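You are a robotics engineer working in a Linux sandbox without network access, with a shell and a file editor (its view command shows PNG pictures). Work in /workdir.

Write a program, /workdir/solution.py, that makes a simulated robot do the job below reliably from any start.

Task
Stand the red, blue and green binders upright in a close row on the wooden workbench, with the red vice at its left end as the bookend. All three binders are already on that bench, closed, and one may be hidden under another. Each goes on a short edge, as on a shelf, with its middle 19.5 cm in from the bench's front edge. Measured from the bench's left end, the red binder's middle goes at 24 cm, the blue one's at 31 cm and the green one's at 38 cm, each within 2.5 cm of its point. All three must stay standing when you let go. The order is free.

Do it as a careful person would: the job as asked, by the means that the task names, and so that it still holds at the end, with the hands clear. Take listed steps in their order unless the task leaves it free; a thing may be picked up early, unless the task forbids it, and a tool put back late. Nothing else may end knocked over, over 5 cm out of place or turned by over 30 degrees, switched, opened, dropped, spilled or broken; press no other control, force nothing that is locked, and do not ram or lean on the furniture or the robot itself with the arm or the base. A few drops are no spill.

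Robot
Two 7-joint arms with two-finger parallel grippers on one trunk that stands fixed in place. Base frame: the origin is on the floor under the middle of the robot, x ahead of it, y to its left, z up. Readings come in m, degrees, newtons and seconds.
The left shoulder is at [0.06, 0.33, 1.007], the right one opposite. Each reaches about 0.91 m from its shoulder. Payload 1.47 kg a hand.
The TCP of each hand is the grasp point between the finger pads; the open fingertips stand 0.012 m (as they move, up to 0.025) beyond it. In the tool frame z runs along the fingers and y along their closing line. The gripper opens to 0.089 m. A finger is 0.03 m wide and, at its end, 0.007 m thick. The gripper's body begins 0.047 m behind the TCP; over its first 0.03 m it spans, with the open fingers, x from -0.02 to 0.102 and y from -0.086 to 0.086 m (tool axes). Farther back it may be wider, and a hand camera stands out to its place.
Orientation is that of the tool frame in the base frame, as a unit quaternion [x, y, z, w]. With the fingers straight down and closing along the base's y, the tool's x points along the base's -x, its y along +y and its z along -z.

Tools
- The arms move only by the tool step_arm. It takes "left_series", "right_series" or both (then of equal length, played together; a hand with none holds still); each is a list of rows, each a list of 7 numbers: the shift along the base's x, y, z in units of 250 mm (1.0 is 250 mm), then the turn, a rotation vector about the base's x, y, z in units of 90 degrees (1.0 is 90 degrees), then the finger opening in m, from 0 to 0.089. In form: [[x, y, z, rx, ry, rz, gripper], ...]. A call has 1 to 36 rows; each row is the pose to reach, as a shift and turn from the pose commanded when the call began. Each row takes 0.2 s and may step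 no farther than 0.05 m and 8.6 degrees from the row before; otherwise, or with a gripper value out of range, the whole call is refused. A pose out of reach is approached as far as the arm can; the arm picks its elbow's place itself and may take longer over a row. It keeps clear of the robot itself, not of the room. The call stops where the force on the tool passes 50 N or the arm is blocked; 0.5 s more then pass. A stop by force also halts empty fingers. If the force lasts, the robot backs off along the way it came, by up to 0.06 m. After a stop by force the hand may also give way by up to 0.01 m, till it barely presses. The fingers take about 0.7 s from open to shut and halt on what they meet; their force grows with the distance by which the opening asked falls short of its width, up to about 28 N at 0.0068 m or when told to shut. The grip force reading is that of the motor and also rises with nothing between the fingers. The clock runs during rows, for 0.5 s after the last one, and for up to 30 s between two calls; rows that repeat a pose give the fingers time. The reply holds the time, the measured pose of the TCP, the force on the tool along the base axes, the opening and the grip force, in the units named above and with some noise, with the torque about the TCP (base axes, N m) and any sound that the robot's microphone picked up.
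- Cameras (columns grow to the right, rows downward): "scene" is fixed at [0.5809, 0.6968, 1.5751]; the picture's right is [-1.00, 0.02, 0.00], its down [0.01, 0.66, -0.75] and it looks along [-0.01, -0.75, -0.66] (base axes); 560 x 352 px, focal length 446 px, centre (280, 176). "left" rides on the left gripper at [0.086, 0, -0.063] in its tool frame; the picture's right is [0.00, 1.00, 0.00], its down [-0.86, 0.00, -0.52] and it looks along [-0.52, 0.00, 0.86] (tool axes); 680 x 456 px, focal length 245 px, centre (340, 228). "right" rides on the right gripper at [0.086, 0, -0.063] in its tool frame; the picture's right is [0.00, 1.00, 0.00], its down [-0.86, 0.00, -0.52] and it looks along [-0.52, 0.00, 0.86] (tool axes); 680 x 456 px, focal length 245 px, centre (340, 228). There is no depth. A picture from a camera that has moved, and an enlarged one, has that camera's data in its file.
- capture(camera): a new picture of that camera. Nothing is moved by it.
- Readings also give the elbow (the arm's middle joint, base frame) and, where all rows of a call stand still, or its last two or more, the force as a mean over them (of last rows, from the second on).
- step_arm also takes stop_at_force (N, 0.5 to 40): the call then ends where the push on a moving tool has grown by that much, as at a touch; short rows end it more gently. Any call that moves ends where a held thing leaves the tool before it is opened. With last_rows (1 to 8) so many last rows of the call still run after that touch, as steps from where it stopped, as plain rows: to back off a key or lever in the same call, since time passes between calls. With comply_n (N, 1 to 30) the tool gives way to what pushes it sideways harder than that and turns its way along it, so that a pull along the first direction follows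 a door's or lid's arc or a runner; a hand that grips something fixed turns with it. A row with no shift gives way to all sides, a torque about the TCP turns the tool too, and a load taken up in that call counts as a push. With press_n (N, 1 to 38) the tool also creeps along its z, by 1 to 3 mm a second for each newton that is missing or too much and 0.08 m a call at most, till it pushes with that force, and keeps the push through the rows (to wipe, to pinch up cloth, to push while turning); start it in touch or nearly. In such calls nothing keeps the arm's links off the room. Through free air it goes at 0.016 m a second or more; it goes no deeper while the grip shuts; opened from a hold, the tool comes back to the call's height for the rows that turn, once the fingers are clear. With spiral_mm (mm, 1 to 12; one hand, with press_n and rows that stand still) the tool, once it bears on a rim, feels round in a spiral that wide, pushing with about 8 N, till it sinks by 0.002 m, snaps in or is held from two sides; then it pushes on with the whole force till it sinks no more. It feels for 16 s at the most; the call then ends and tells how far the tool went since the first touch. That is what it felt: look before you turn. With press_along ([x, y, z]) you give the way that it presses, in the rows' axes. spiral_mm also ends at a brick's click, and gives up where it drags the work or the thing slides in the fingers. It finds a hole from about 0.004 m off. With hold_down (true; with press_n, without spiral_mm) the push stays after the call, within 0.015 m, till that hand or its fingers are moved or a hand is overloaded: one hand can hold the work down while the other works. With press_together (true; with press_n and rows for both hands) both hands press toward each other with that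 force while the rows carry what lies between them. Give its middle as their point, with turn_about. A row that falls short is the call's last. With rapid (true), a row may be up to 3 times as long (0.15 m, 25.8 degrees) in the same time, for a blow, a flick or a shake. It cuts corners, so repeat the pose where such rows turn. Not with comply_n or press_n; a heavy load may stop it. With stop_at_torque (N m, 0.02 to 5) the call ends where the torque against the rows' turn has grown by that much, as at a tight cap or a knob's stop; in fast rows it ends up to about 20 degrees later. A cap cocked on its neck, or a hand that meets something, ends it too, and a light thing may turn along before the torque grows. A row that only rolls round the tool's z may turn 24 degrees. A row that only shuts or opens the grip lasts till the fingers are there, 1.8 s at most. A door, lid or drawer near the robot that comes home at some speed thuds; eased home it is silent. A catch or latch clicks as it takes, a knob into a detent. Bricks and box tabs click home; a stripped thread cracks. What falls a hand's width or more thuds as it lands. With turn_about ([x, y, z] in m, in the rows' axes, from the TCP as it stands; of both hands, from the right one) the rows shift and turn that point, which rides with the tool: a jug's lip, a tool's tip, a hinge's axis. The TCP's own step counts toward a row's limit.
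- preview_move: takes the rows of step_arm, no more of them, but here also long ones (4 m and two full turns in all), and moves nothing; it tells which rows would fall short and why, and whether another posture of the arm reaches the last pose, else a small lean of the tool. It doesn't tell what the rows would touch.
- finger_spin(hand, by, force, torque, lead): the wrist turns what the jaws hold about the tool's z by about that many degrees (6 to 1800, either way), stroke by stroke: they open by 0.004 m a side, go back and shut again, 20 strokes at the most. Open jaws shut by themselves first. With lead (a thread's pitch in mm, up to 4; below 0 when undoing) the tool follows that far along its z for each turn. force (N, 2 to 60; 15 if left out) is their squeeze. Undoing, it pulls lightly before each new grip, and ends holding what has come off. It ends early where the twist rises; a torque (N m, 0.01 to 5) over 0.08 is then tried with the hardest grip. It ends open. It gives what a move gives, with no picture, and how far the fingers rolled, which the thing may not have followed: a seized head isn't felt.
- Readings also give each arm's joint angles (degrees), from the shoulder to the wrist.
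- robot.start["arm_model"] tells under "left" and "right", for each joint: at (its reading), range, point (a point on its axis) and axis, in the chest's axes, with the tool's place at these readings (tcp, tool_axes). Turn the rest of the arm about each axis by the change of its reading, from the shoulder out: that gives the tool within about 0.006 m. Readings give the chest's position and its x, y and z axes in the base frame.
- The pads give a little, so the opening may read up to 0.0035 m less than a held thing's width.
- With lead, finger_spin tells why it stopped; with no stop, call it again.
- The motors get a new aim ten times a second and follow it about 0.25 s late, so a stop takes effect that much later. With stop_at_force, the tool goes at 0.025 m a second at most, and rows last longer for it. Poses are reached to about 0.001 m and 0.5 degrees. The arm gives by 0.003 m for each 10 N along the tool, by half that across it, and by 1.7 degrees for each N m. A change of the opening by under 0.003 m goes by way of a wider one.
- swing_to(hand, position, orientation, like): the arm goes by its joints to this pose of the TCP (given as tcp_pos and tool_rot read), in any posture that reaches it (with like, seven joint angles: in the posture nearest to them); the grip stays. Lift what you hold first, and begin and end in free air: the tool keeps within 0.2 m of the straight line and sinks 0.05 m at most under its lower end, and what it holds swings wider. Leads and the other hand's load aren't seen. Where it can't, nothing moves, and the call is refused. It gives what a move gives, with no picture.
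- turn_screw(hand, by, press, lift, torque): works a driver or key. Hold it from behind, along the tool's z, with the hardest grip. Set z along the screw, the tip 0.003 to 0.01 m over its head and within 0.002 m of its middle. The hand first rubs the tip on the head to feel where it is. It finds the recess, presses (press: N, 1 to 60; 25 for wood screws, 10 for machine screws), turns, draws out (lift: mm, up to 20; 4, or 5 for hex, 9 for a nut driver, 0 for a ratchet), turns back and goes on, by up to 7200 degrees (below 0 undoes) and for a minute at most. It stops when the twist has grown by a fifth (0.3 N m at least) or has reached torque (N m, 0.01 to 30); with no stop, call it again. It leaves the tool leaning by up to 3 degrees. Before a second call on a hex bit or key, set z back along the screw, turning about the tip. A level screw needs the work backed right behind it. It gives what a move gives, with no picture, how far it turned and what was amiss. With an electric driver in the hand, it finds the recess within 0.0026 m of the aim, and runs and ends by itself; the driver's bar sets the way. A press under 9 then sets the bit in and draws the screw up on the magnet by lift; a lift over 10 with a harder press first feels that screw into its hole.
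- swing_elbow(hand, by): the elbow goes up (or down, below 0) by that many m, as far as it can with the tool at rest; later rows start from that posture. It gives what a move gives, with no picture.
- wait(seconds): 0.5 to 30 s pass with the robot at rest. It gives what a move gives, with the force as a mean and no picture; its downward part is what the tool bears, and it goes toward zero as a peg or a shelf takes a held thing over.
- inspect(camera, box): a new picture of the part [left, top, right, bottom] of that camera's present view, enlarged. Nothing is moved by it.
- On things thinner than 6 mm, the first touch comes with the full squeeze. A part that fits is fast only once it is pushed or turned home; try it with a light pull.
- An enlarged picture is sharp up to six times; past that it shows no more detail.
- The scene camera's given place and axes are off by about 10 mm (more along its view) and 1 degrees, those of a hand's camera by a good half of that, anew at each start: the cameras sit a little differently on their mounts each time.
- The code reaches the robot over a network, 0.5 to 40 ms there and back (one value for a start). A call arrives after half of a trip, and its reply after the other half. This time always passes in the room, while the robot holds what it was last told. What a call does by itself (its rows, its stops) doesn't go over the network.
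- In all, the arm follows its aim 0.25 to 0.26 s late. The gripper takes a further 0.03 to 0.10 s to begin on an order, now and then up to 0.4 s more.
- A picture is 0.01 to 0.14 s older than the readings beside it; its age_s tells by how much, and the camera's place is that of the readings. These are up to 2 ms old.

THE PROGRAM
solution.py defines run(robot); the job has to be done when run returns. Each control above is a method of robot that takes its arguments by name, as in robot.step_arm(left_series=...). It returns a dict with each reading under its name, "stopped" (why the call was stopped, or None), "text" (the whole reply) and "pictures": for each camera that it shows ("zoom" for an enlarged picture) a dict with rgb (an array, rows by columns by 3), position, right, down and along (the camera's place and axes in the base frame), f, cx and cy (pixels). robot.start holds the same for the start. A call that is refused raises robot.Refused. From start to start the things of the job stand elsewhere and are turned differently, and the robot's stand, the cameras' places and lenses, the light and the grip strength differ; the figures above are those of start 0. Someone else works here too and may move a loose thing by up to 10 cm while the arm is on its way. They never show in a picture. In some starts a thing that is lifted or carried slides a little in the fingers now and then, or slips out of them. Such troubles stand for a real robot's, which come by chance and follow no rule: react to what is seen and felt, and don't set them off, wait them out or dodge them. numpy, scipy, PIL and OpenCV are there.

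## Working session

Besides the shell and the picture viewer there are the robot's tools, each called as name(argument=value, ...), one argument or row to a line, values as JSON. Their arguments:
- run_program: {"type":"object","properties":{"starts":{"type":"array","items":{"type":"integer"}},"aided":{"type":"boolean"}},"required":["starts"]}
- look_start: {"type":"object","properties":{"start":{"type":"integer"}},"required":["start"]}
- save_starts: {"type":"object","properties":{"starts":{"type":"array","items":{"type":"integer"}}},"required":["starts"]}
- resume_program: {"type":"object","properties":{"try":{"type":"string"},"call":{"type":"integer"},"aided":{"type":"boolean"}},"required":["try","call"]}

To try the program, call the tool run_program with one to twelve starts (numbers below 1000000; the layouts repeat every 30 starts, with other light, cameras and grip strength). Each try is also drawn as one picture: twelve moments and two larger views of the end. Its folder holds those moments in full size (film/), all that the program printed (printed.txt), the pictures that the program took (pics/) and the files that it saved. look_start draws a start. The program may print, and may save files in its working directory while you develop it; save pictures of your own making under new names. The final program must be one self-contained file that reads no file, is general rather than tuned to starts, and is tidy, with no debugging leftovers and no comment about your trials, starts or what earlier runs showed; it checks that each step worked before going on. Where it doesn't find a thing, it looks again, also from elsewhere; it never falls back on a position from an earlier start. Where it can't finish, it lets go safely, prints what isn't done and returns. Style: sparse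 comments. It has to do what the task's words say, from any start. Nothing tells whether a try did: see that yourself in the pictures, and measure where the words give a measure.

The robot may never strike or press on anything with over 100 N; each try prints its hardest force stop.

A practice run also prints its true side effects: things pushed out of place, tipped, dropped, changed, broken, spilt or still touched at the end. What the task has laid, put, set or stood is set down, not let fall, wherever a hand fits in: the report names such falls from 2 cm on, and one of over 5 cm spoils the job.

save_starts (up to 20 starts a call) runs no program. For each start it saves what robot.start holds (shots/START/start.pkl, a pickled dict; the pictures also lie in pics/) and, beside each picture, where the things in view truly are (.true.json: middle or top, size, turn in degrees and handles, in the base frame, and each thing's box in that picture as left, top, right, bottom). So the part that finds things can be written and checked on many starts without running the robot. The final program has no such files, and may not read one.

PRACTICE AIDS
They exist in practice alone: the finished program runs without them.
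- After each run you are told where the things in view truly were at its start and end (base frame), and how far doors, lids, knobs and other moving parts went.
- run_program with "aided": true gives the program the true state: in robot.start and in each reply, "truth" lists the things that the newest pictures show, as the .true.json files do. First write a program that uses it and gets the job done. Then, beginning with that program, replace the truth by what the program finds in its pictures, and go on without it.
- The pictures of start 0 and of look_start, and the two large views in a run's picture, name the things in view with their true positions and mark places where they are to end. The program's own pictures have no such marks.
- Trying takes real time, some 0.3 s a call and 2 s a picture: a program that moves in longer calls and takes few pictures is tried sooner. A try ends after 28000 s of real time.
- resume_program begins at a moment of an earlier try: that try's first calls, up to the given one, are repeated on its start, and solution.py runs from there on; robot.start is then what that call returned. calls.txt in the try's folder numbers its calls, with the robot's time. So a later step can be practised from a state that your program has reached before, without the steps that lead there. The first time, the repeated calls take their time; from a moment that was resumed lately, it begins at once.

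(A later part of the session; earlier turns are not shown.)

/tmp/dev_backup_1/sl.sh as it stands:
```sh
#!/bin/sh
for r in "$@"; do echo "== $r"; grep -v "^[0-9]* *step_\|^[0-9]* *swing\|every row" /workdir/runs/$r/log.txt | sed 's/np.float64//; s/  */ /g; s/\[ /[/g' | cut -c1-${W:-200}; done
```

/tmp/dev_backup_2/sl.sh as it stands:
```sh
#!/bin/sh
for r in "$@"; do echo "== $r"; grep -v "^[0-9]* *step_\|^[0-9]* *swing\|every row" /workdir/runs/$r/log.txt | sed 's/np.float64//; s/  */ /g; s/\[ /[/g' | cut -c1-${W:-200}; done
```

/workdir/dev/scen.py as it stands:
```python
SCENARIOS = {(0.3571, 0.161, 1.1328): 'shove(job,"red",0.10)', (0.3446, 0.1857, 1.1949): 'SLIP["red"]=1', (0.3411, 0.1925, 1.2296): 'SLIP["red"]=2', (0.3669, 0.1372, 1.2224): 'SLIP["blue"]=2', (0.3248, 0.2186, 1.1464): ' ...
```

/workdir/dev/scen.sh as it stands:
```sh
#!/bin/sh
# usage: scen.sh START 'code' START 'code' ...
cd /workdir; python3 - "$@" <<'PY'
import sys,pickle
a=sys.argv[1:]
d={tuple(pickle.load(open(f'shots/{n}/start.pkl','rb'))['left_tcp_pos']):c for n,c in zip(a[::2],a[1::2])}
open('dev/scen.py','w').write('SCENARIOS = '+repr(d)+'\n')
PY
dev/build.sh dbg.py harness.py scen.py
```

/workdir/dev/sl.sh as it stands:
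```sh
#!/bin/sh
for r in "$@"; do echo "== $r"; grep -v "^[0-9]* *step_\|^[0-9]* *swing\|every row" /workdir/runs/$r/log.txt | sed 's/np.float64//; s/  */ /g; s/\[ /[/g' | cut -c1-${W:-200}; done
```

run_program(
  starts=[5,9,22,16],
  aided=true,
)

```text
start 5: the program ran to its end; ended at 236 s after 116 calls; force stops 0; side effects: none; picture: runs/027_start5/film.png
truly, at the start (base frame, m): report binder middle [0.65, 0.08, 0.925], turned 26.0 degrees; fitting bench top top [0.905, -0.35, 0.9], turned -90.0 degrees; report binder middle [0.64, -0.205, 0.975], turned 50.0 degrees; report binder middle [0.65, -0.215, 0.925], turned 20.0 degrees; vice screw bar middle [0.5, 0.31, 0.946], turned to -0.0 degrees (shut 0.0, open 200.0); vice jaw middle [0.574, 0.31, 0.97], slid to -0.0 (shut 0.0, open 0.08)
truly, at the end (base frame, m): report binder middle [0.773, 0.164, 1.045], turned 90.0 degrees; fitting bench top top [0.905, -0.35, 0.9], turned -90.0 degrees; report binder middle [0.775, 0.089, 1.045], turned 90.0 degrees; report binder middle [0.773, 0.014, 1.045], turned 90.0 degrees; vice jaw middle [0.574, 0.31, 0.97], slid to -0.0 (shut 0.0, open 0.08); vice screw bar middle [0.5, 0.31, 0.946], turned to -0.0 degrees (shut 0.0, open 200.0)
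truly, parts that move: vice screw bar turns from 0 (shut) to 200 (open) degrees: -0 at the start, -0 to -0 on the way, -0 at the end; vice jaw slides from 0 (shut) to 80 (open) mm: -0 at the start, -0 to -0 on the way, -0 at the end
All three binders stand in their places.

start 9: the program ran to its end; ended at 229 s after 116 calls; force stops 0; side effects: none; picture: runs/027_start9/film.png
truly, at the start (base frame, m): report binder middle [0.65, 0.18, 0.925], turned 26.0 degrees; fitting bench top top [0.905, -0.25, 0.9], turned -90.0 degrees; report binder middle [0.64, -0.105, 0.975], turned 50.0 degrees; report binder middle [0.65, -0.115, 0.925], turned 20.0 degrees; vice screw bar middle [0.5, 0.41, 0.946], turned to -0.0 degrees (shut 0.0, open 200.0); vice jaw middle [0.574, 0.41, 0.97], slid to -0.0 (shut 0.0, open 0.08)
truly, at the end (base frame, m): report binder middle [0.775, 0.267, 1.045], turned 90.0 degrees; fitting bench top top [0.905, -0.25, 0.9], turned -90.0 degrees; report binder middle [0.773, 0.19, 1.045], turned 89.0 degrees; report binder middle [0.775, 0.115, 1.045], turned 90.0 degrees; vice jaw middle [0.574, 0.41, 0.97], slid to -0.0 (shut 0.0, open 0.08); vice screw bar middle [0.5, 0.41, 0.946], turned to -0.0 degrees (shut 0.0, open 200.0)
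truly, parts that move: vice screw bar turns from 0 (shut) to 200 (open) degrees: -0 at the start, -0 to -0 on the way, -0 at the end; vice jaw slides from 0 (shut) to 80 (open) mm: -0 at the start, -0 to -0 on the way, -0 at the end
All three binders stand in their places.

start 22: the program ran to its end; ended at 223 s after 117 calls; force stops 0; side effects: none; picture: runs/027_start22/film.png
truly, at the start (base frame, m): report binder middle [0.55, 0.08, 0.925], turned 26.0 degrees; fitting bench top top [0.805, -0.35, 0.9], turned -90.0 degrees; report binder middle [0.54, -0.205, 0.975], turned 50.0 degrees; report binder middle [0.55, -0.215, 0.925], turned 20.0 degrees; vice screw bar middle [0.4, 0.31, 0.946], turned to -0.0 degrees (shut 0.0, open 200.0); vice jaw middle [0.474, 0.31, 0.97], slid to -0.0 (shut 0.0, open 0.08)
truly, at the end (base frame, m): report binder middle [0.674, 0.165, 1.045], turned 90.0 degrees; fitting bench top top [0.805, -0.35, 0.9], turned -90.0 degrees; report binder middle [0.674, 0.09, 1.045], turned 90.0 degrees; report binder middle [0.672, 0.016, 1.045], turned 90.0 degrees; vice jaw middle [0.474, 0.31, 0.97], slid to -0.0 (shut 0.0, open 0.08); vice screw bar middle [0.4, 0.31, 0.946], turned to -0.0 degrees (shut 0.0, open 200.0)
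truly, parts that move: vice screw bar turns from 0 (shut) to 200 (open) degrees: -0 at the start, -0 to -0 on the way, -0 at the end; vice jaw slides from 0 (shut) to 80 (open) mm: -0 at the start, -0 to -0 on the way, -0 at the end
All three binders stand in their places.

start 16: the program ran to its end; ended at 224 s after 113 calls; force stops 0; side effects: none; picture: runs/027_start16/film.png
truly, at the start (base frame, m): report binder middle [0.55, 0.13, 0.925], turned 26.0 degrees; fitting bench top top [0.805, -0.3, 0.9], turned -90.0 degrees; report binder middle [0.54, -0.155, 0.975], turned 50.0 degrees; report binder middle [0.55, -0.165, 0.925], turned 20.0 degrees; vice screw bar middle [0.4, 0.36, 0.946], turned to -0.0 degrees (shut 0.0, open 200.0); vice jaw middle [0.474, 0.36, 0.97], slid to -0.0 (shut 0.0, open 0.08)
truly, at the end (base frame, m): report binder middle [0.674, 0.215, 1.045], turned 90.0 degrees; fitting bench top top [0.805, -0.3, 0.9], turned -90.0 degrees; report binder middle [0.673, 0.139, 1.045], turned 90.0 degrees; report binder middle [0.675, 0.064, 1.045], turned 90.0 degrees; vice jaw middle [0.474, 0.36, 0.97], slid to -0.0 (shut 0.0, open 0.08); vice screw bar middle [0.4, 0.36, 0.946], turned to -0.0 degrees (shut 0.0, open 200.0)
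truly, parts that move: vice screw bar turns from 0 (shut) to 200 (open) degrees: -0 at the start, -0 to -0 on the way, -0 at the end; vice jaw slides from 0 (shut) to 80 (open) mm: -0 at the start, -0 to -0 on the way, -0 at the end
All three binders stand in their places.
```

View /workdir/runs/027_start9/film.png

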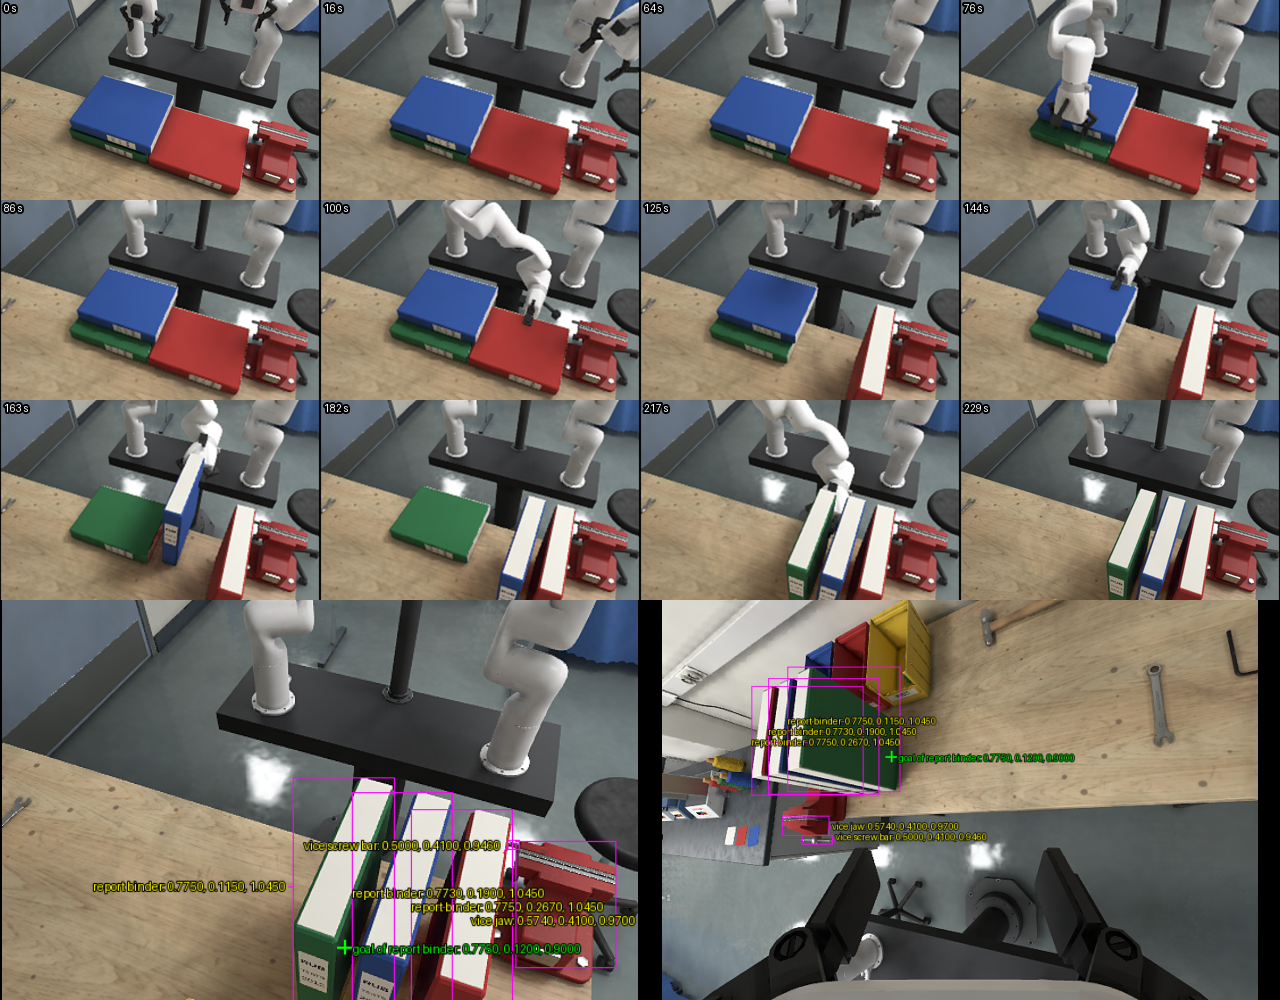

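```bash
cd /workdir; W=170 dev/sl.sh 027_start9
```

```text
== 027_start9
BENCH [582 500 900] [0 0 0] [0.002 0. 0. ] 33.9
REFRESH 2 5.7 red [70 -320 25] [0 0 0] err [0 0 0] | blue [60 -605 75] [0 0 0] err [0 0 0] | green? [60 -605 25] [0 0 0] err [-10 10 0]
PLAN ('Push', 'blue', 'right', ('hook', 65), 0.089, (0.0)) 0.7
REFRESH 1 0.4 red [70 -320 25] [0 0 0] err [0 0 0] | blue [60 -605 75] [0 0 0] err [0 0 0] | green? [60 -605 25] [0 0 0] err [-10 10 0]
REFRESH 2 0.9 red [70 -320 25] [0 0 0] err [0 0 0] | blue [17 -605 75] [0 0 0] err [0 0 0] | green [69 -614 25] [0 0 0] err [-1 1 0]
PLAN ('Carry', 'red', 'right', (0, 0), 0.089, (-0.097)) 0.1
REFRESH 1 0.2 red [70 -320 25] [0 0 0] err [0 0 0] | blue [17 -605 75] [0 0 0] err [0 0 0] | green [70 -614 25] [0 0 0] err [0 1 0]
TRACK red exp [69 -320 25] [0 0 0] got [70 -320 25] [0 0 0] ('err [0 0 0]', (0.94)) 0.1
TRACK red exp [70 -320 95] [0 0 30] got [70 -320 95] [-1 0 30] ('err [-1 0 0]', (0.9)) 0.1
TRACK red exp [71 -320 142] [0 0 60] got None 0.4
TRACK red exp [70 -321 148] [0 0 90] got [70 -321 147] [0 1 90] ('err [0 -2 0]', (0.93)) 0.1
TRACK red exp [69 -236 148] [0 -1 90] got [70 -236 147] [0 0 90] ('err [0 -1 1]', (0.91)) 0.1
TRACK red exp [196 -234 146] [1 1 90] got [198 -234 146] [1 0 90] ('err [2 0 0]', (0.63)) 0.1
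REFRESH 2 1.1 red [195 -233 145] [0 0 90] err [0 0 0] | blue [17 -606 75] [0 0 0] err [0 -1 0] | green [70 -614 25] [0 0 0] err [0 1 0]
PLAN ('Carry', 'blue', 'right', (0.07, 0), 0.089, (-0.094)) 0.2
REFRESH 1 0.3 red [196 -234 145] [0 0 90] err [1 -1 0] | blue [18 -605 75] [0 0 0] err [1 0 0] | green [70 -615 25] [0 0 0] err [0 0 0]
TRACK blue exp [18 -607 75] [-1 0 0] got [18 -605 75] [0 0 0] ('err [1 0 0]', (0.94)) 0.1
TRACK blue exp [24 -604 150] [0 3 30] got None 0.4
TRACK blue exp [50 -606 212] [0 11 59] got [47 -606 212] [0 11 59] ('err [-1 0 -1]', (0.9)) 0.2
TRACK blue exp [90 -606 232] [0 25 90] got [88 -606 234] [0 25 90] ('err [0 0 1]', (0.94)) 0.2
TRACK blue exp [121 -399 182] [0 25 90] got [121 -399 184] [0 25 90] ('err [0 0 1]', (0.9)) 0.1
TRACK blue exp [50 -400 150] [0 0 90] got [47 -400 149] [0 1 90] ('err [0 0 1]', (0.9)) 0.1
TRACK blue exp [49 -311 146] [0 0 90] got [48 -311 148] [0 1 90] ('err [0 0 1]', (0.88)) 0.1
TRACK blue exp [194 -309 145] [0 0 90] got [194 -309 148] [0 1 90] ('err [1 1 1]', (0.7)) 0.1
REFRESH 2 0.4 red [195 -233 145] [0 0 90] err [0 0 0] | blue [191 -309 145] [-1 0 90] err [-2 1 0] | green [70 -615 25] [0 0 0] err [0 0 0]
PLAN ('Carry', 'green', 'right', (0, 0), 0.089, (-0.097)) 0.1
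REFRESH 1 0.3 red [196 -234 145] [0 0 90] err [1 -1 0] | blue [193 -311 145] [-1 0 90] err [0 -1 0] | green [71 -615 25] [0 0 0] err [1 0 0]
TRACK green exp [70 -614 26] [0 0 0] got [71 -615 26] [0 0 0] ('err [1 0 1]', (0.93)) 0.1
TRACK green exp [70 -616 96] [0 0 30] got None 0.5
TRACK green exp [70 -614 141] [0 -1 60] got [70 -616 139] [-1 0 60] ('err [0 -1 0]', (0.9)) 0.1
TRACK green exp [70 -615 148] [0 0 90] got [70 -615 147] [0 0 90] ('err [0 -1 1]', (0.93)) 0.1
TRACK green exp [71 -386 148] [0 0 90] got [72 -386 146] [0 0 90] ('err [0 -1 0]', (0.87)) 0.1
TRACK green exp [195 -385 145] [0 0 90] got [195 -385 148] [0 1 90] ('err [-1 0 2]', (0.62)) 0.1
REFRESH 2 0.5 red [195 -233 145] [0 0 90] err [0 0 0] | blue [192 -310 145] [-1 0 90] err [-1 0 0] | green [193 -385 145] [0 0 90] err [-2 0 0]
PLAN None 0.0
```

```bash
cd /workdir; dev/scen.sh 1 'SLIP["red"]=1' 3 'SLIP["red"]=2' 2 'SLIP["blue"]=1' 6 'SLIP["blue"]=2' 7 'SLIP["blue"]=3' 8 'SLIP["blue"]=4' 4 'SLIP["green"]=2'
```

```text
1195 solution.py
```

run_program(
  starts=[1,3,2,6,7,8,4],
  aided=true,
)

```text
start 1: the program ran to its end; ended at 170 s after 77 calls; force stops 0; side effects: none; picture: runs/028_start1/film.png
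truly, at the start (base frame, m): report binder middle [0.55, 0.13, 0.925], turned 26.0 degrees; fitting bench top top [0.805, -0.3, 0.9], turned -90.0 degrees; report binder middle [0.54, -0.155, 0.975], turned 50.0 degrees; report binder middle [0.55, -0.165, 0.925], turned 20.0 degrees; vice screw bar middle [0.4, 0.36, 0.946], turned to -0.0 degrees (shut 0.0, open 200.0); vice jaw middle [0.474, 0.36, 0.97], slid to -0.0 (shut 0.0, open 0.08)
truly, at the end (base frame, m): report binder middle [0.525, 0.14, 0.932], turned 92.0 degrees; fitting bench top top [0.805, -0.3, 0.9], turned -90.0 degrees; report binder middle [0.495, -0.075, 0.977], turned 84.0 degrees; report binder middle [0.55, -0.165, 0.925], turned 8.0 degrees; vice jaw middle [0.474, 0.36, 0.97], slid to 0.0 (shut 0.0, open 0.08); vice screw bar middle [0.4, 0.36, 0.946], turned to -0.0 degrees (shut 0.0, open 200.0)
truly, parts that move: vice screw bar turns from 0 (shut) to 200 (open) degrees: -0 at the start, -0 to -0 on the way, -0 at the end; vice jaw slides from 0 (shut) to 80 (open) mm: -0 at the start, -0 to -0 on the way, 0 at the end
Trouble with the red binder: harness slip
Trouble with the blue binder: stopped in row 18 (right hand): the held thing left the tool; the commanded pose is now the measured one
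Not done: the red binder is not seen standing in its place.
Not done: the blue binder is not seen standing in its place.
Not done: the green binder is not seen standing in its place.

start 3: the program ran to its end; ended at 131 s after 53 calls; force stops 0; side effects: none; picture: runs/028_start3/film.png
truly, at the start (base frame, m): report binder middle [0.6, 0.13, 0.925], turned 26.0 degrees; fitting bench top top [0.855, -0.3, 0.9], turned -90.0 degrees; report binder middle [0.59, -0.155, 0.975], turned 50.0 degrees; report binder middle [0.6, -0.165, 0.925], turned 20.0 degrees; vice screw bar middle [0.45, 0.36, 0.946], turned to -0.0 degrees (shut 0.0, open 200.0); vice jaw middle [0.525, 0.36, 0.97], slid to -0.0 (shut 0.0, open 0.08)
truly, at the end (base frame, m): report binder middle [0.579, 0.168, 0.99], turned 116.0 degrees; fitting bench top top [0.855, -0.3, 0.9], turned -90.0 degrees; report binder middle [0.547, -0.16, 0.975], turned -2.0 degrees; report binder middle [0.6, -0.165, 0.925], turned -1.0 degrees; vice jaw middle [0.525, 0.36, 0.97], slid to -0.0 (shut 0.0, open 0.08); vice screw bar middle [0.45, 0.36, 0.946], turned to -0.0 degrees (shut 0.0, open 200.0)
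truly, parts that move: vice screw bar turns from 0 (shut) to 200 (open) degrees: -0 at the start, -0 to -0 on the way, -0 at the end; vice jaw slides from 0 (shut) to 80 (open) mm: -0 at the start, -0 to -0 on the way, -0 at the end
Trouble with the red binder: harness slip
Not done: the red binder is not seen standing in its place.
Not done: the blue binder is not seen standing in its place.
Not done: the green binder is not seen standing in its place.

start 2: the program ran to its end; ended at 262 s after 138 calls; force stops 0; side effects: none; picture: runs/028_start2/film.png
truly, at the start (base frame, m): report binder middle [0.55, 0.18, 0.925], turned 26.0 degrees; fitting bench top top [0.805, -0.25, 0.9], turned -90.0 degrees; report binder middle [0.54, -0.105, 0.975], turned 50.0 degrees; report binder middle [0.55, -0.115, 0.925], turned 20.0 degrees; vice screw bar middle [0.4, 0.41, 0.946], turned to -0.0 degrees (shut 0.0, open 200.0); vice jaw middle [0.475, 0.41, 0.97], slid to -0.0 (shut 0.0, open 0.08)
truly, at the end (base frame, m): report binder middle [0.674, 0.264, 1.045], turned 90.0 degrees; fitting bench top top [0.805, -0.25, 0.9], turned -90.0 degrees; report binder middle [0.673, 0.19, 1.045], turned 90.0 degrees; report binder middle [0.675, 0.114, 1.045], turned 90.0 degrees; vice jaw middle [0.475, 0.41, 0.97], slid to -0.0 (shut 0.0, open 0.08); vice screw bar middle [0.4, 0.41, 0.946], turned to -0.0 degrees (shut 0.0, open 200.0)
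truly, parts that move: vice screw bar turns from 0 (shut) to 200 (open) degrees: -0 at the start, -0 to -0 on the way, -0 at the end; vice jaw slides from 0 (shut) to 80 (open) mm: -0 at the start, -0 to -0 on the way, -0 at the end
Trouble with the blue binder: harness slip
All three binders stand in their places.

start 6: the program ran to its end; ended at 288 s after 149 calls; force stops 0; side effects: none; picture: runs/028_start6/film.png
truly, at the start (base frame, m): report binder middle [0.6, 0.13, 0.925], turned 26.0 degrees; fitting bench top top [0.855, -0.3, 0.9], turned -90.0 degrees; report binder middle [0.59, -0.155, 0.975], turned 50.0 degrees; report binder middle [0.6, -0.165, 0.925], turned 20.0 degrees; vice screw bar middle [0.45, 0.36, 0.946], turned to -0.0 degrees (shut 0.0, open 200.0); vice jaw middle [0.524, 0.36, 0.97], slid to -0.0 (shut 0.0, open 0.08)
truly, at the end (base frame, m): report binder middle [0.721, 0.213, 1.045], turned 90.0 degrees; fitting bench top top [0.855, -0.3, 0.9], turned -90.0 degrees; report binder middle [0.727, 0.137, 1.045], turned 90.0 degrees; report binder middle [0.725, 0.065, 1.045], turned 91.0 degrees; vice jaw middle [0.524, 0.36, 0.97], slid to -0.0 (shut 0.0, open 0.08); vice screw bar middle [0.45, 0.36, 0.946], turned to -0.0 degrees (shut 0.0, open 200.0)
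truly, parts that move: vice screw bar turns from 0 (shut) to 200 (open) degrees: -0 at the start, -0 to -0 on the way, -0 at the end; vice jaw slides from 0 (shut) to 80 (open) mm: -0 at the start, -0 to -0 on the way, -0 at the end
Trouble with the blue binder: harness slip
All three binders stand in their places.

start 7: the program ran to its end; ended at 193 s after 86 calls; force stops 0; side effects: none; picture: runs/028_start7/film.png
truly, at the start (base frame, m): report binder middle [0.6, 0.18, 0.925], turned 26.0 degrees; fitting bench top top [0.855, -0.25, 0.9], turned -90.0 degrees; report binder middle [0.59, -0.105, 0.975], turned 50.0 degrees; report binder middle [0.6, -0.115, 0.925], turned 20.0 degrees; vice screw bar middle [0.45, 0.41, 0.946], turned to -0.0 degrees (shut 0.0, open 200.0); vice jaw middle [0.524, 0.41, 0.97], slid to -0.0 (shut 0.0, open 0.08)
truly, at the end (base frame, m): report binder middle [0.725, 0.265, 1.045], turned 90.0 degrees; fitting bench top top [0.855, -0.25, 0.9], turned -90.0 degrees; report binder middle [0.558, -0.107, 1.095], turned 90.0 degrees; report binder middle [0.6, -0.115, 0.925], turned -2.0 degrees; vice jaw middle [0.524, 0.41, 0.97], slid to -0.0 (shut 0.0, open 0.08); vice screw bar middle [0.45, 0.41, 0.946], turned to -0.0 degrees (shut 0.0, open 200.0)
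truly, parts that move: vice screw bar turns from 0 (shut) to 200 (open) degrees: -0 at the start, -0 to -0 on the way, -0 at the end; vice jaw slides from 0 (shut) to 80 (open) mm: -0 at the start, -0 to -0 on the way, -0 at the end
Trouble with the blue binder: harness slip
Not done: the blue binder is not seen standing in its place.
Not done: the green binder is not seen standing in its place.

start 8: the program ran to its end; ended at 250 s after 129 calls; force stops 0; side effects: none; picture: runs/028_start8/film.png
truly, at the start (base frame, m): report binder middle [0.65, 0.13, 0.925], turned 26.0 degrees; fitting bench top top [0.905, -0.3, 0.9], turned -90.0 degrees; report binder middle [0.64, -0.155, 0.975], turned 50.0 degrees; report binder middle [0.65, -0.165, 0.925], turned 20.0 degrees; vice screw bar middle [0.5, 0.36, 0.946], turned to -0.0 degrees (shut 0.0, open 200.0); vice jaw middle [0.575, 0.36, 0.97], slid to -0.0 (shut 0.0, open 0.08)
truly, at the end (base frame, m): report binder middle [0.775, 0.213, 1.045], turned 89.0 degrees; fitting bench top top [0.905, -0.3, 0.9], turned -90.0 degrees; report binder middle [0.776, 0.139, 1.045], turned 90.0 degrees; report binder middle [0.776, 0.065, 1.045], turned 90.0 degrees; vice jaw middle [0.575, 0.36, 0.97], slid to -0.0 (shut 0.0, open 0.08); vice screw bar middle [0.5, 0.36, 0.946], turned to -0.0 degrees (shut 0.0, open 200.0)
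truly, parts that move: vice screw bar turns from 0 (shut) to 200 (open) degrees: -0 at the start, -0 to -0 on the way, -0 at the end; vice jaw slides from 0 (shut) to 80 (open) mm: -0 at the start, -0 to -0 on the way, -0 at the end
Trouble with the blue binder: harness slip
All three binders stand in their places.

start 4: the program ran to its end; ended at 248 s after 126 calls; force stops 0; side effects: binder s4 on the floor; picture: runs/028_start4/film.png
truly, at the start (base frame, m): report binder middle [0.6, 0.08, 0.925], turned 26.0 degrees; fitting bench top top [0.855, -0.35, 0.9], turned -90.0 degrees; report binder middle [0.59, -0.205, 0.975], turned 50.0 degrees; report binder middle [0.6, -0.215, 0.925], turned 20.0 degrees; vice screw bar middle [0.45, 0.31, 0.946], turned to -0.0 degrees (shut 0.0, open 200.0); vice jaw middle [0.524, 0.31, 0.97], slid to -0.0 (shut 0.0, open 0.08)
truly, at the end (base frame, m): report binder middle [0.723, 0.165, 1.045], turned 91.0 degrees; fitting bench top top [0.855, -0.35, 0.9], turned -90.0 degrees; report binder middle [0.726, 0.09, 1.045], turned 91.0 degrees; report binder middle [0.39, -0.088, 0.025], turned 144.0 degrees; vice jaw middle [0.524, 0.31, 0.97], slid to -0.0 (shut 0.0, open 0.08); vice screw bar middle [0.45, 0.31, 0.946], turned to -0.0 degrees (shut 0.0, open 200.0)
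truly, parts that move: vice screw bar turns from 0 (shut) to 200 (open) degrees: -0 at the start, -0 to -0 on the way, -0 at the end; vice jaw slides from 0 (shut) to 80 (open) mm: -0 at the start, -0 to -0 on the way, -0 at the end
Trouble with the green binder: harness slip
Not done: the green binder is not seen standing in its place.
```

```bash
cd /workdir; W=190 dev/sl.sh 028_start1 028_start3; W=190 dev/sl.sh 028_start7 | tail -12;  W=190 dev/sl.sh 028_start4 | tail -12
```

```text
== 028_start1
BENCH [482 448 900] [0 0 0] [0.002 -0.002 0. ] 19.5
HARNESS SLIP["red"]=1
REFRESH 2 3.9 red [70 -319 25] [-180 0 180] err [0 1 0] | blue [60 -606 75] [0 0 0] err [0 -1 0] | green? [60 -606 25] [0 0 0] err [-10 9 0]
HARNESS done
REFRESH 2 5.0 red [70 -319 25] [-180 0 -180] err [0 1 0] | blue [60 -606 75] [0 0 0] err [0 -1 0] | green? [60 -606 25] [0 0 0] err [-10 9 0]
PLAN ('Push', 'blue', 'right', ('hook', 65), 0.089, (0.0)) 0.7
REFRESH 1 0.3 red [70 -319 25] [-180 0 180] err [0 1 0] | blue [60 -605 75] [0 0 0] err [0 0 0] | green? [60 -606 25] [0 0 0] err [-10 9 0]
REFRESH 2 0.6 red [70 -319 25] [180 0 180] err [0 1 0] | blue [18 -604 75] [-1 0 0] err [1 -1 0] | green [69 -614 25] [0 0 0] err [-1 1 0]
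PLAN ('Carry', 'red', 'right', (0, 0), 0.089, (0.097)) 0.1
REFRESH 1 0.4 red [70 -318 25] [180 0 -180] err [0 2 0] | blue [18 -603 75] [0 0 0] err [1 0 0] | green [70 -614 25] [0 0 0] err [0 1 0]
TRACK red exp [69 -318 25] [-180 0 -180] got [70 -318 25] [180 0 -180] ('err [0 2 0]', (0.96)) 0.2
TRACK red exp [70 -319 95] [-180 -1 150] got [70 -322 93] [179 -1 150] ('err [0 -1 -2]', (1.0)) 0.1
HARNESS slip red
REFRESH 2 7.3 red [45 -309 25] [2 0 0] err [0 1 -7] | blue [17 -608 75] [0 0 0] err [0 -1 0] | green [69 -614 25] [0 0 0] err [-1 1 0]
52 preview right_series right hand would fall short: row 10 (row 10: the arm is stretched; short by 0.038 m and 0.0 degrees; no clear posture reaches the last pose from here;
56 preview left_series left hand would fall short: row 1, 2, 3, 4 (row 1: the arm is stretched; short by 0.128 m and 17.0 degrees; another posture of the arm reaches the las
59 preview right_series right hand would fall short: row 10 (row 10: the arm is stretched; short by 0.055 m and 0.0 degrees; no clear posture reaches the last pose from here;
63 preview left_series left hand would fall short: row 1, 2, 3 (row 1: the arm is stretched; short by 0.078 m and 10.0 degrees; another posture of the arm reaches the last p
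PLAN ('Push', 'blue', 'right', ('drag', 60), 0.089, (0.0)) 0.8
REFRESH 1 0.2 red [45 -304 25] [1 0 0] err [0 6 -7] | blue [17 -607 75] [0 0 0] err [0 0 0] | green [70 -615 25] [0 0 0] err [0 0 0]
REFRESH 2 2.1 red [45 -302 25] [1 0 0] err [0 8 -7] | blue [16 -546 82] [4 0 -173] err [1 -21 5] | green [70 -614 25] [0 0 0] err [0 1 0]
PLAN None 0.8
== 028_start3
BENCH [531 448 900] [0 0 0] [0.001 -0.002 0. ] 21.5
HARNESS SLIP["red"]=2
REFRESH 2 4.2 red [70 -318 25] [0 0 0] err [0 2 0] | blue [60 -605 75] [-180 0 180] err [0 0 0] | green? [60 -605 25] [-180 0 180] err [-10 10 0]
HARNESS done
REFRESH 2 5.8 red [70 -318 25] [0 0 0] err [0 2 0] | blue [60 -605 75] [180 0 180] err [0 0 0] | green? [60 -605 25] [-180 0 180] err [-10 10 0]
PLAN ('Carry', 'red', 'right', (0, 0), 0.089, (-0.097)) 0.1
REFRESH 1 0.3 red [69 -318 25] [0 0 0] err [-1 2 0] | blue [59 -603 75] [180 0 180] err [-1 2 0] | green? [60 -605 25] [-180 0 180] err [-10 10 0]
TRACK red exp [71 -319 25] [0 0 0] got [69 -318 25] [0 0 0] ('err [-1 2 0]', (0.94)) 0.1
TRACK red exp [69 -318 95] [0 0 30] got [67 -318 95] [0 0 30] ('err [-1 1 -1]', (0.92)) 0.1
TRACK red exp [70 -319 141] [0 0 60] got None 0.5
HARNESS slip red
REFRESH 2 19.3 red [49 -280 89] [27 0 28] err [0 2 -1] | blue [59 -608 75] [-179 0 180] err [-1 1 0] | green? [59 -608 25] [-179 0 180] err [-11 7 0]
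PLAN ('Push', 'blue', 'right', ('hook', 65), 0.089, (0.0)) 0.7
REFRESH 1 0.9 red [49 -280 90] [26 0 28] err [0 2 0] | blue [59 -608 75] [-179 0 180] err [-1 1 0] | green? [59 -608 25] [-179 0 180] err [-11 7 0]
REFRESH 2 1.8 red [49 -280 89] [26 0 28] err [0 2 -1] | blue [17 -609 75] [-179 0 -180] err [0 1 0] | green [70 -614 25] [180 0 180] err [0 1 0]
PLAN None 0.6
REFRESH 2 0.6 red [193 -233 145] [0 0 90] err [-2 2 0] | blue [18 -605 75] [0 0 0] err [0 1 0] | green [69 -613 25] [0 0 0] err [-1 2 0]
PLAN ('Carry', 'blue', 'right', (0.07, 0), 0.089, (-0.094)) 0.2
REFRESH 1 0.3 red [195 -235 145] [0 0 90] err [0 0 0] | blue [18 -605 75] [0 0 0] err [0 1 0] | green [70 -615 25] [0 0 0] err [0 0 0]
TRACK blue exp [18 -606 75] [0 0 0] got [18 -605 75] [0 0 0] ('err [0 1 0]', (0.92)) 0.1
TRACK blue exp [25 -603 150] [0 3 30] got None 0.4
TRACK blue exp [50 -607 212] [-1 11 59] got [46 -613 202] [-1 11 59] ('err [-1 1 -3]', (0.9)) 0.1
TRACK blue exp [89 -605 233] [-1 25 89] got [88 -605 236] [-1 26 89] ('err [0 1 1]', (0.94)) 0.1
HARNESS slip blue
REFRESH 2 8.8 red [194 -234 145] [0 0 90] err [-1 1 0] | blue? [25 -605 262] [-1 25 89] err [-3 2 67] | green [70 -613 25] [0 0 0] err [0 2 0]
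REFRESH 3 16.8 red [194 -234 145] [0 0 90] err [-1 1 0] | blue? [25 -605 262] [-1 25 89] err [-3 2 67] | green [70 -613 25] [0 0 0] err [0 2 0]
REFRESH 4 19.9 red [193 -233 145] [0 0 90] err [-2 2 0] | blue? [25 -605 262] [-1 25 89] err [-3 2 67] | green [70 -613 25] [0 0 0] err [0 2 0]
PLAN None 1.7
REFRESH 2 0.6 red [193 -233 145] [1 0 90] err [0 2 0] | blue [196 -307 145] [1 0 90] err [0 3 0] | green [71 -613 25] [0 0 0] err [1 2 0]
PLAN ('Carry', 'green', 'right', (0, 0), 0.089, (-0.097)) 0.1
REFRESH 1 0.7 red [193 -234 145] [1 0 90] err [0 1 0] | blue [196 -309 145] [0 0 90] err [0 1 0] | green [71 -614 25] [0 0 0] err [1 1 0]
TRACK green exp [72 -615 25] [0 0 0] got [71 -614 25] [0 0 0] ('err [1 1 0]', (0.93)) 0.2
TRACK green exp [70 -611 92] [0 1 30] got None 0.5
TRACK green exp [69 -615 141] [-1 0 60] got [68 -618 136] [-2 2 60] ('err [0 0 -3]', (0.89)) 0.1
HARNESS slip green
TRACK green exp [1 -614 142] [-1 0 59] got None 0.5
REFRESH 2 4.3 red [193 -234 145] [1 0 90] err [0 1 0] | blue [196 -308 145] [1 0 90] err [0 2 0] | green? [45 -616 145] [-1 0 57] err [-151 -306 0]
REFRESH 3 6.5 red [193 -233 145] [1 0 90] err [0 2 0] | blue [196 -308 145] [1 0 90] err [0 2 0] | green? [45 -616 145] [-1 0 57] err [-151 -306 0]
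REFRESH 4 7.5 red [192 -233 145] [1 0 90] err [-1 2 0] | blue [196 -308 145] [1 0 90] err [0 2 0] | green? [45 -616 145] [-1 0 57] err [-151 -306 0]
PLAN None 0.8
```

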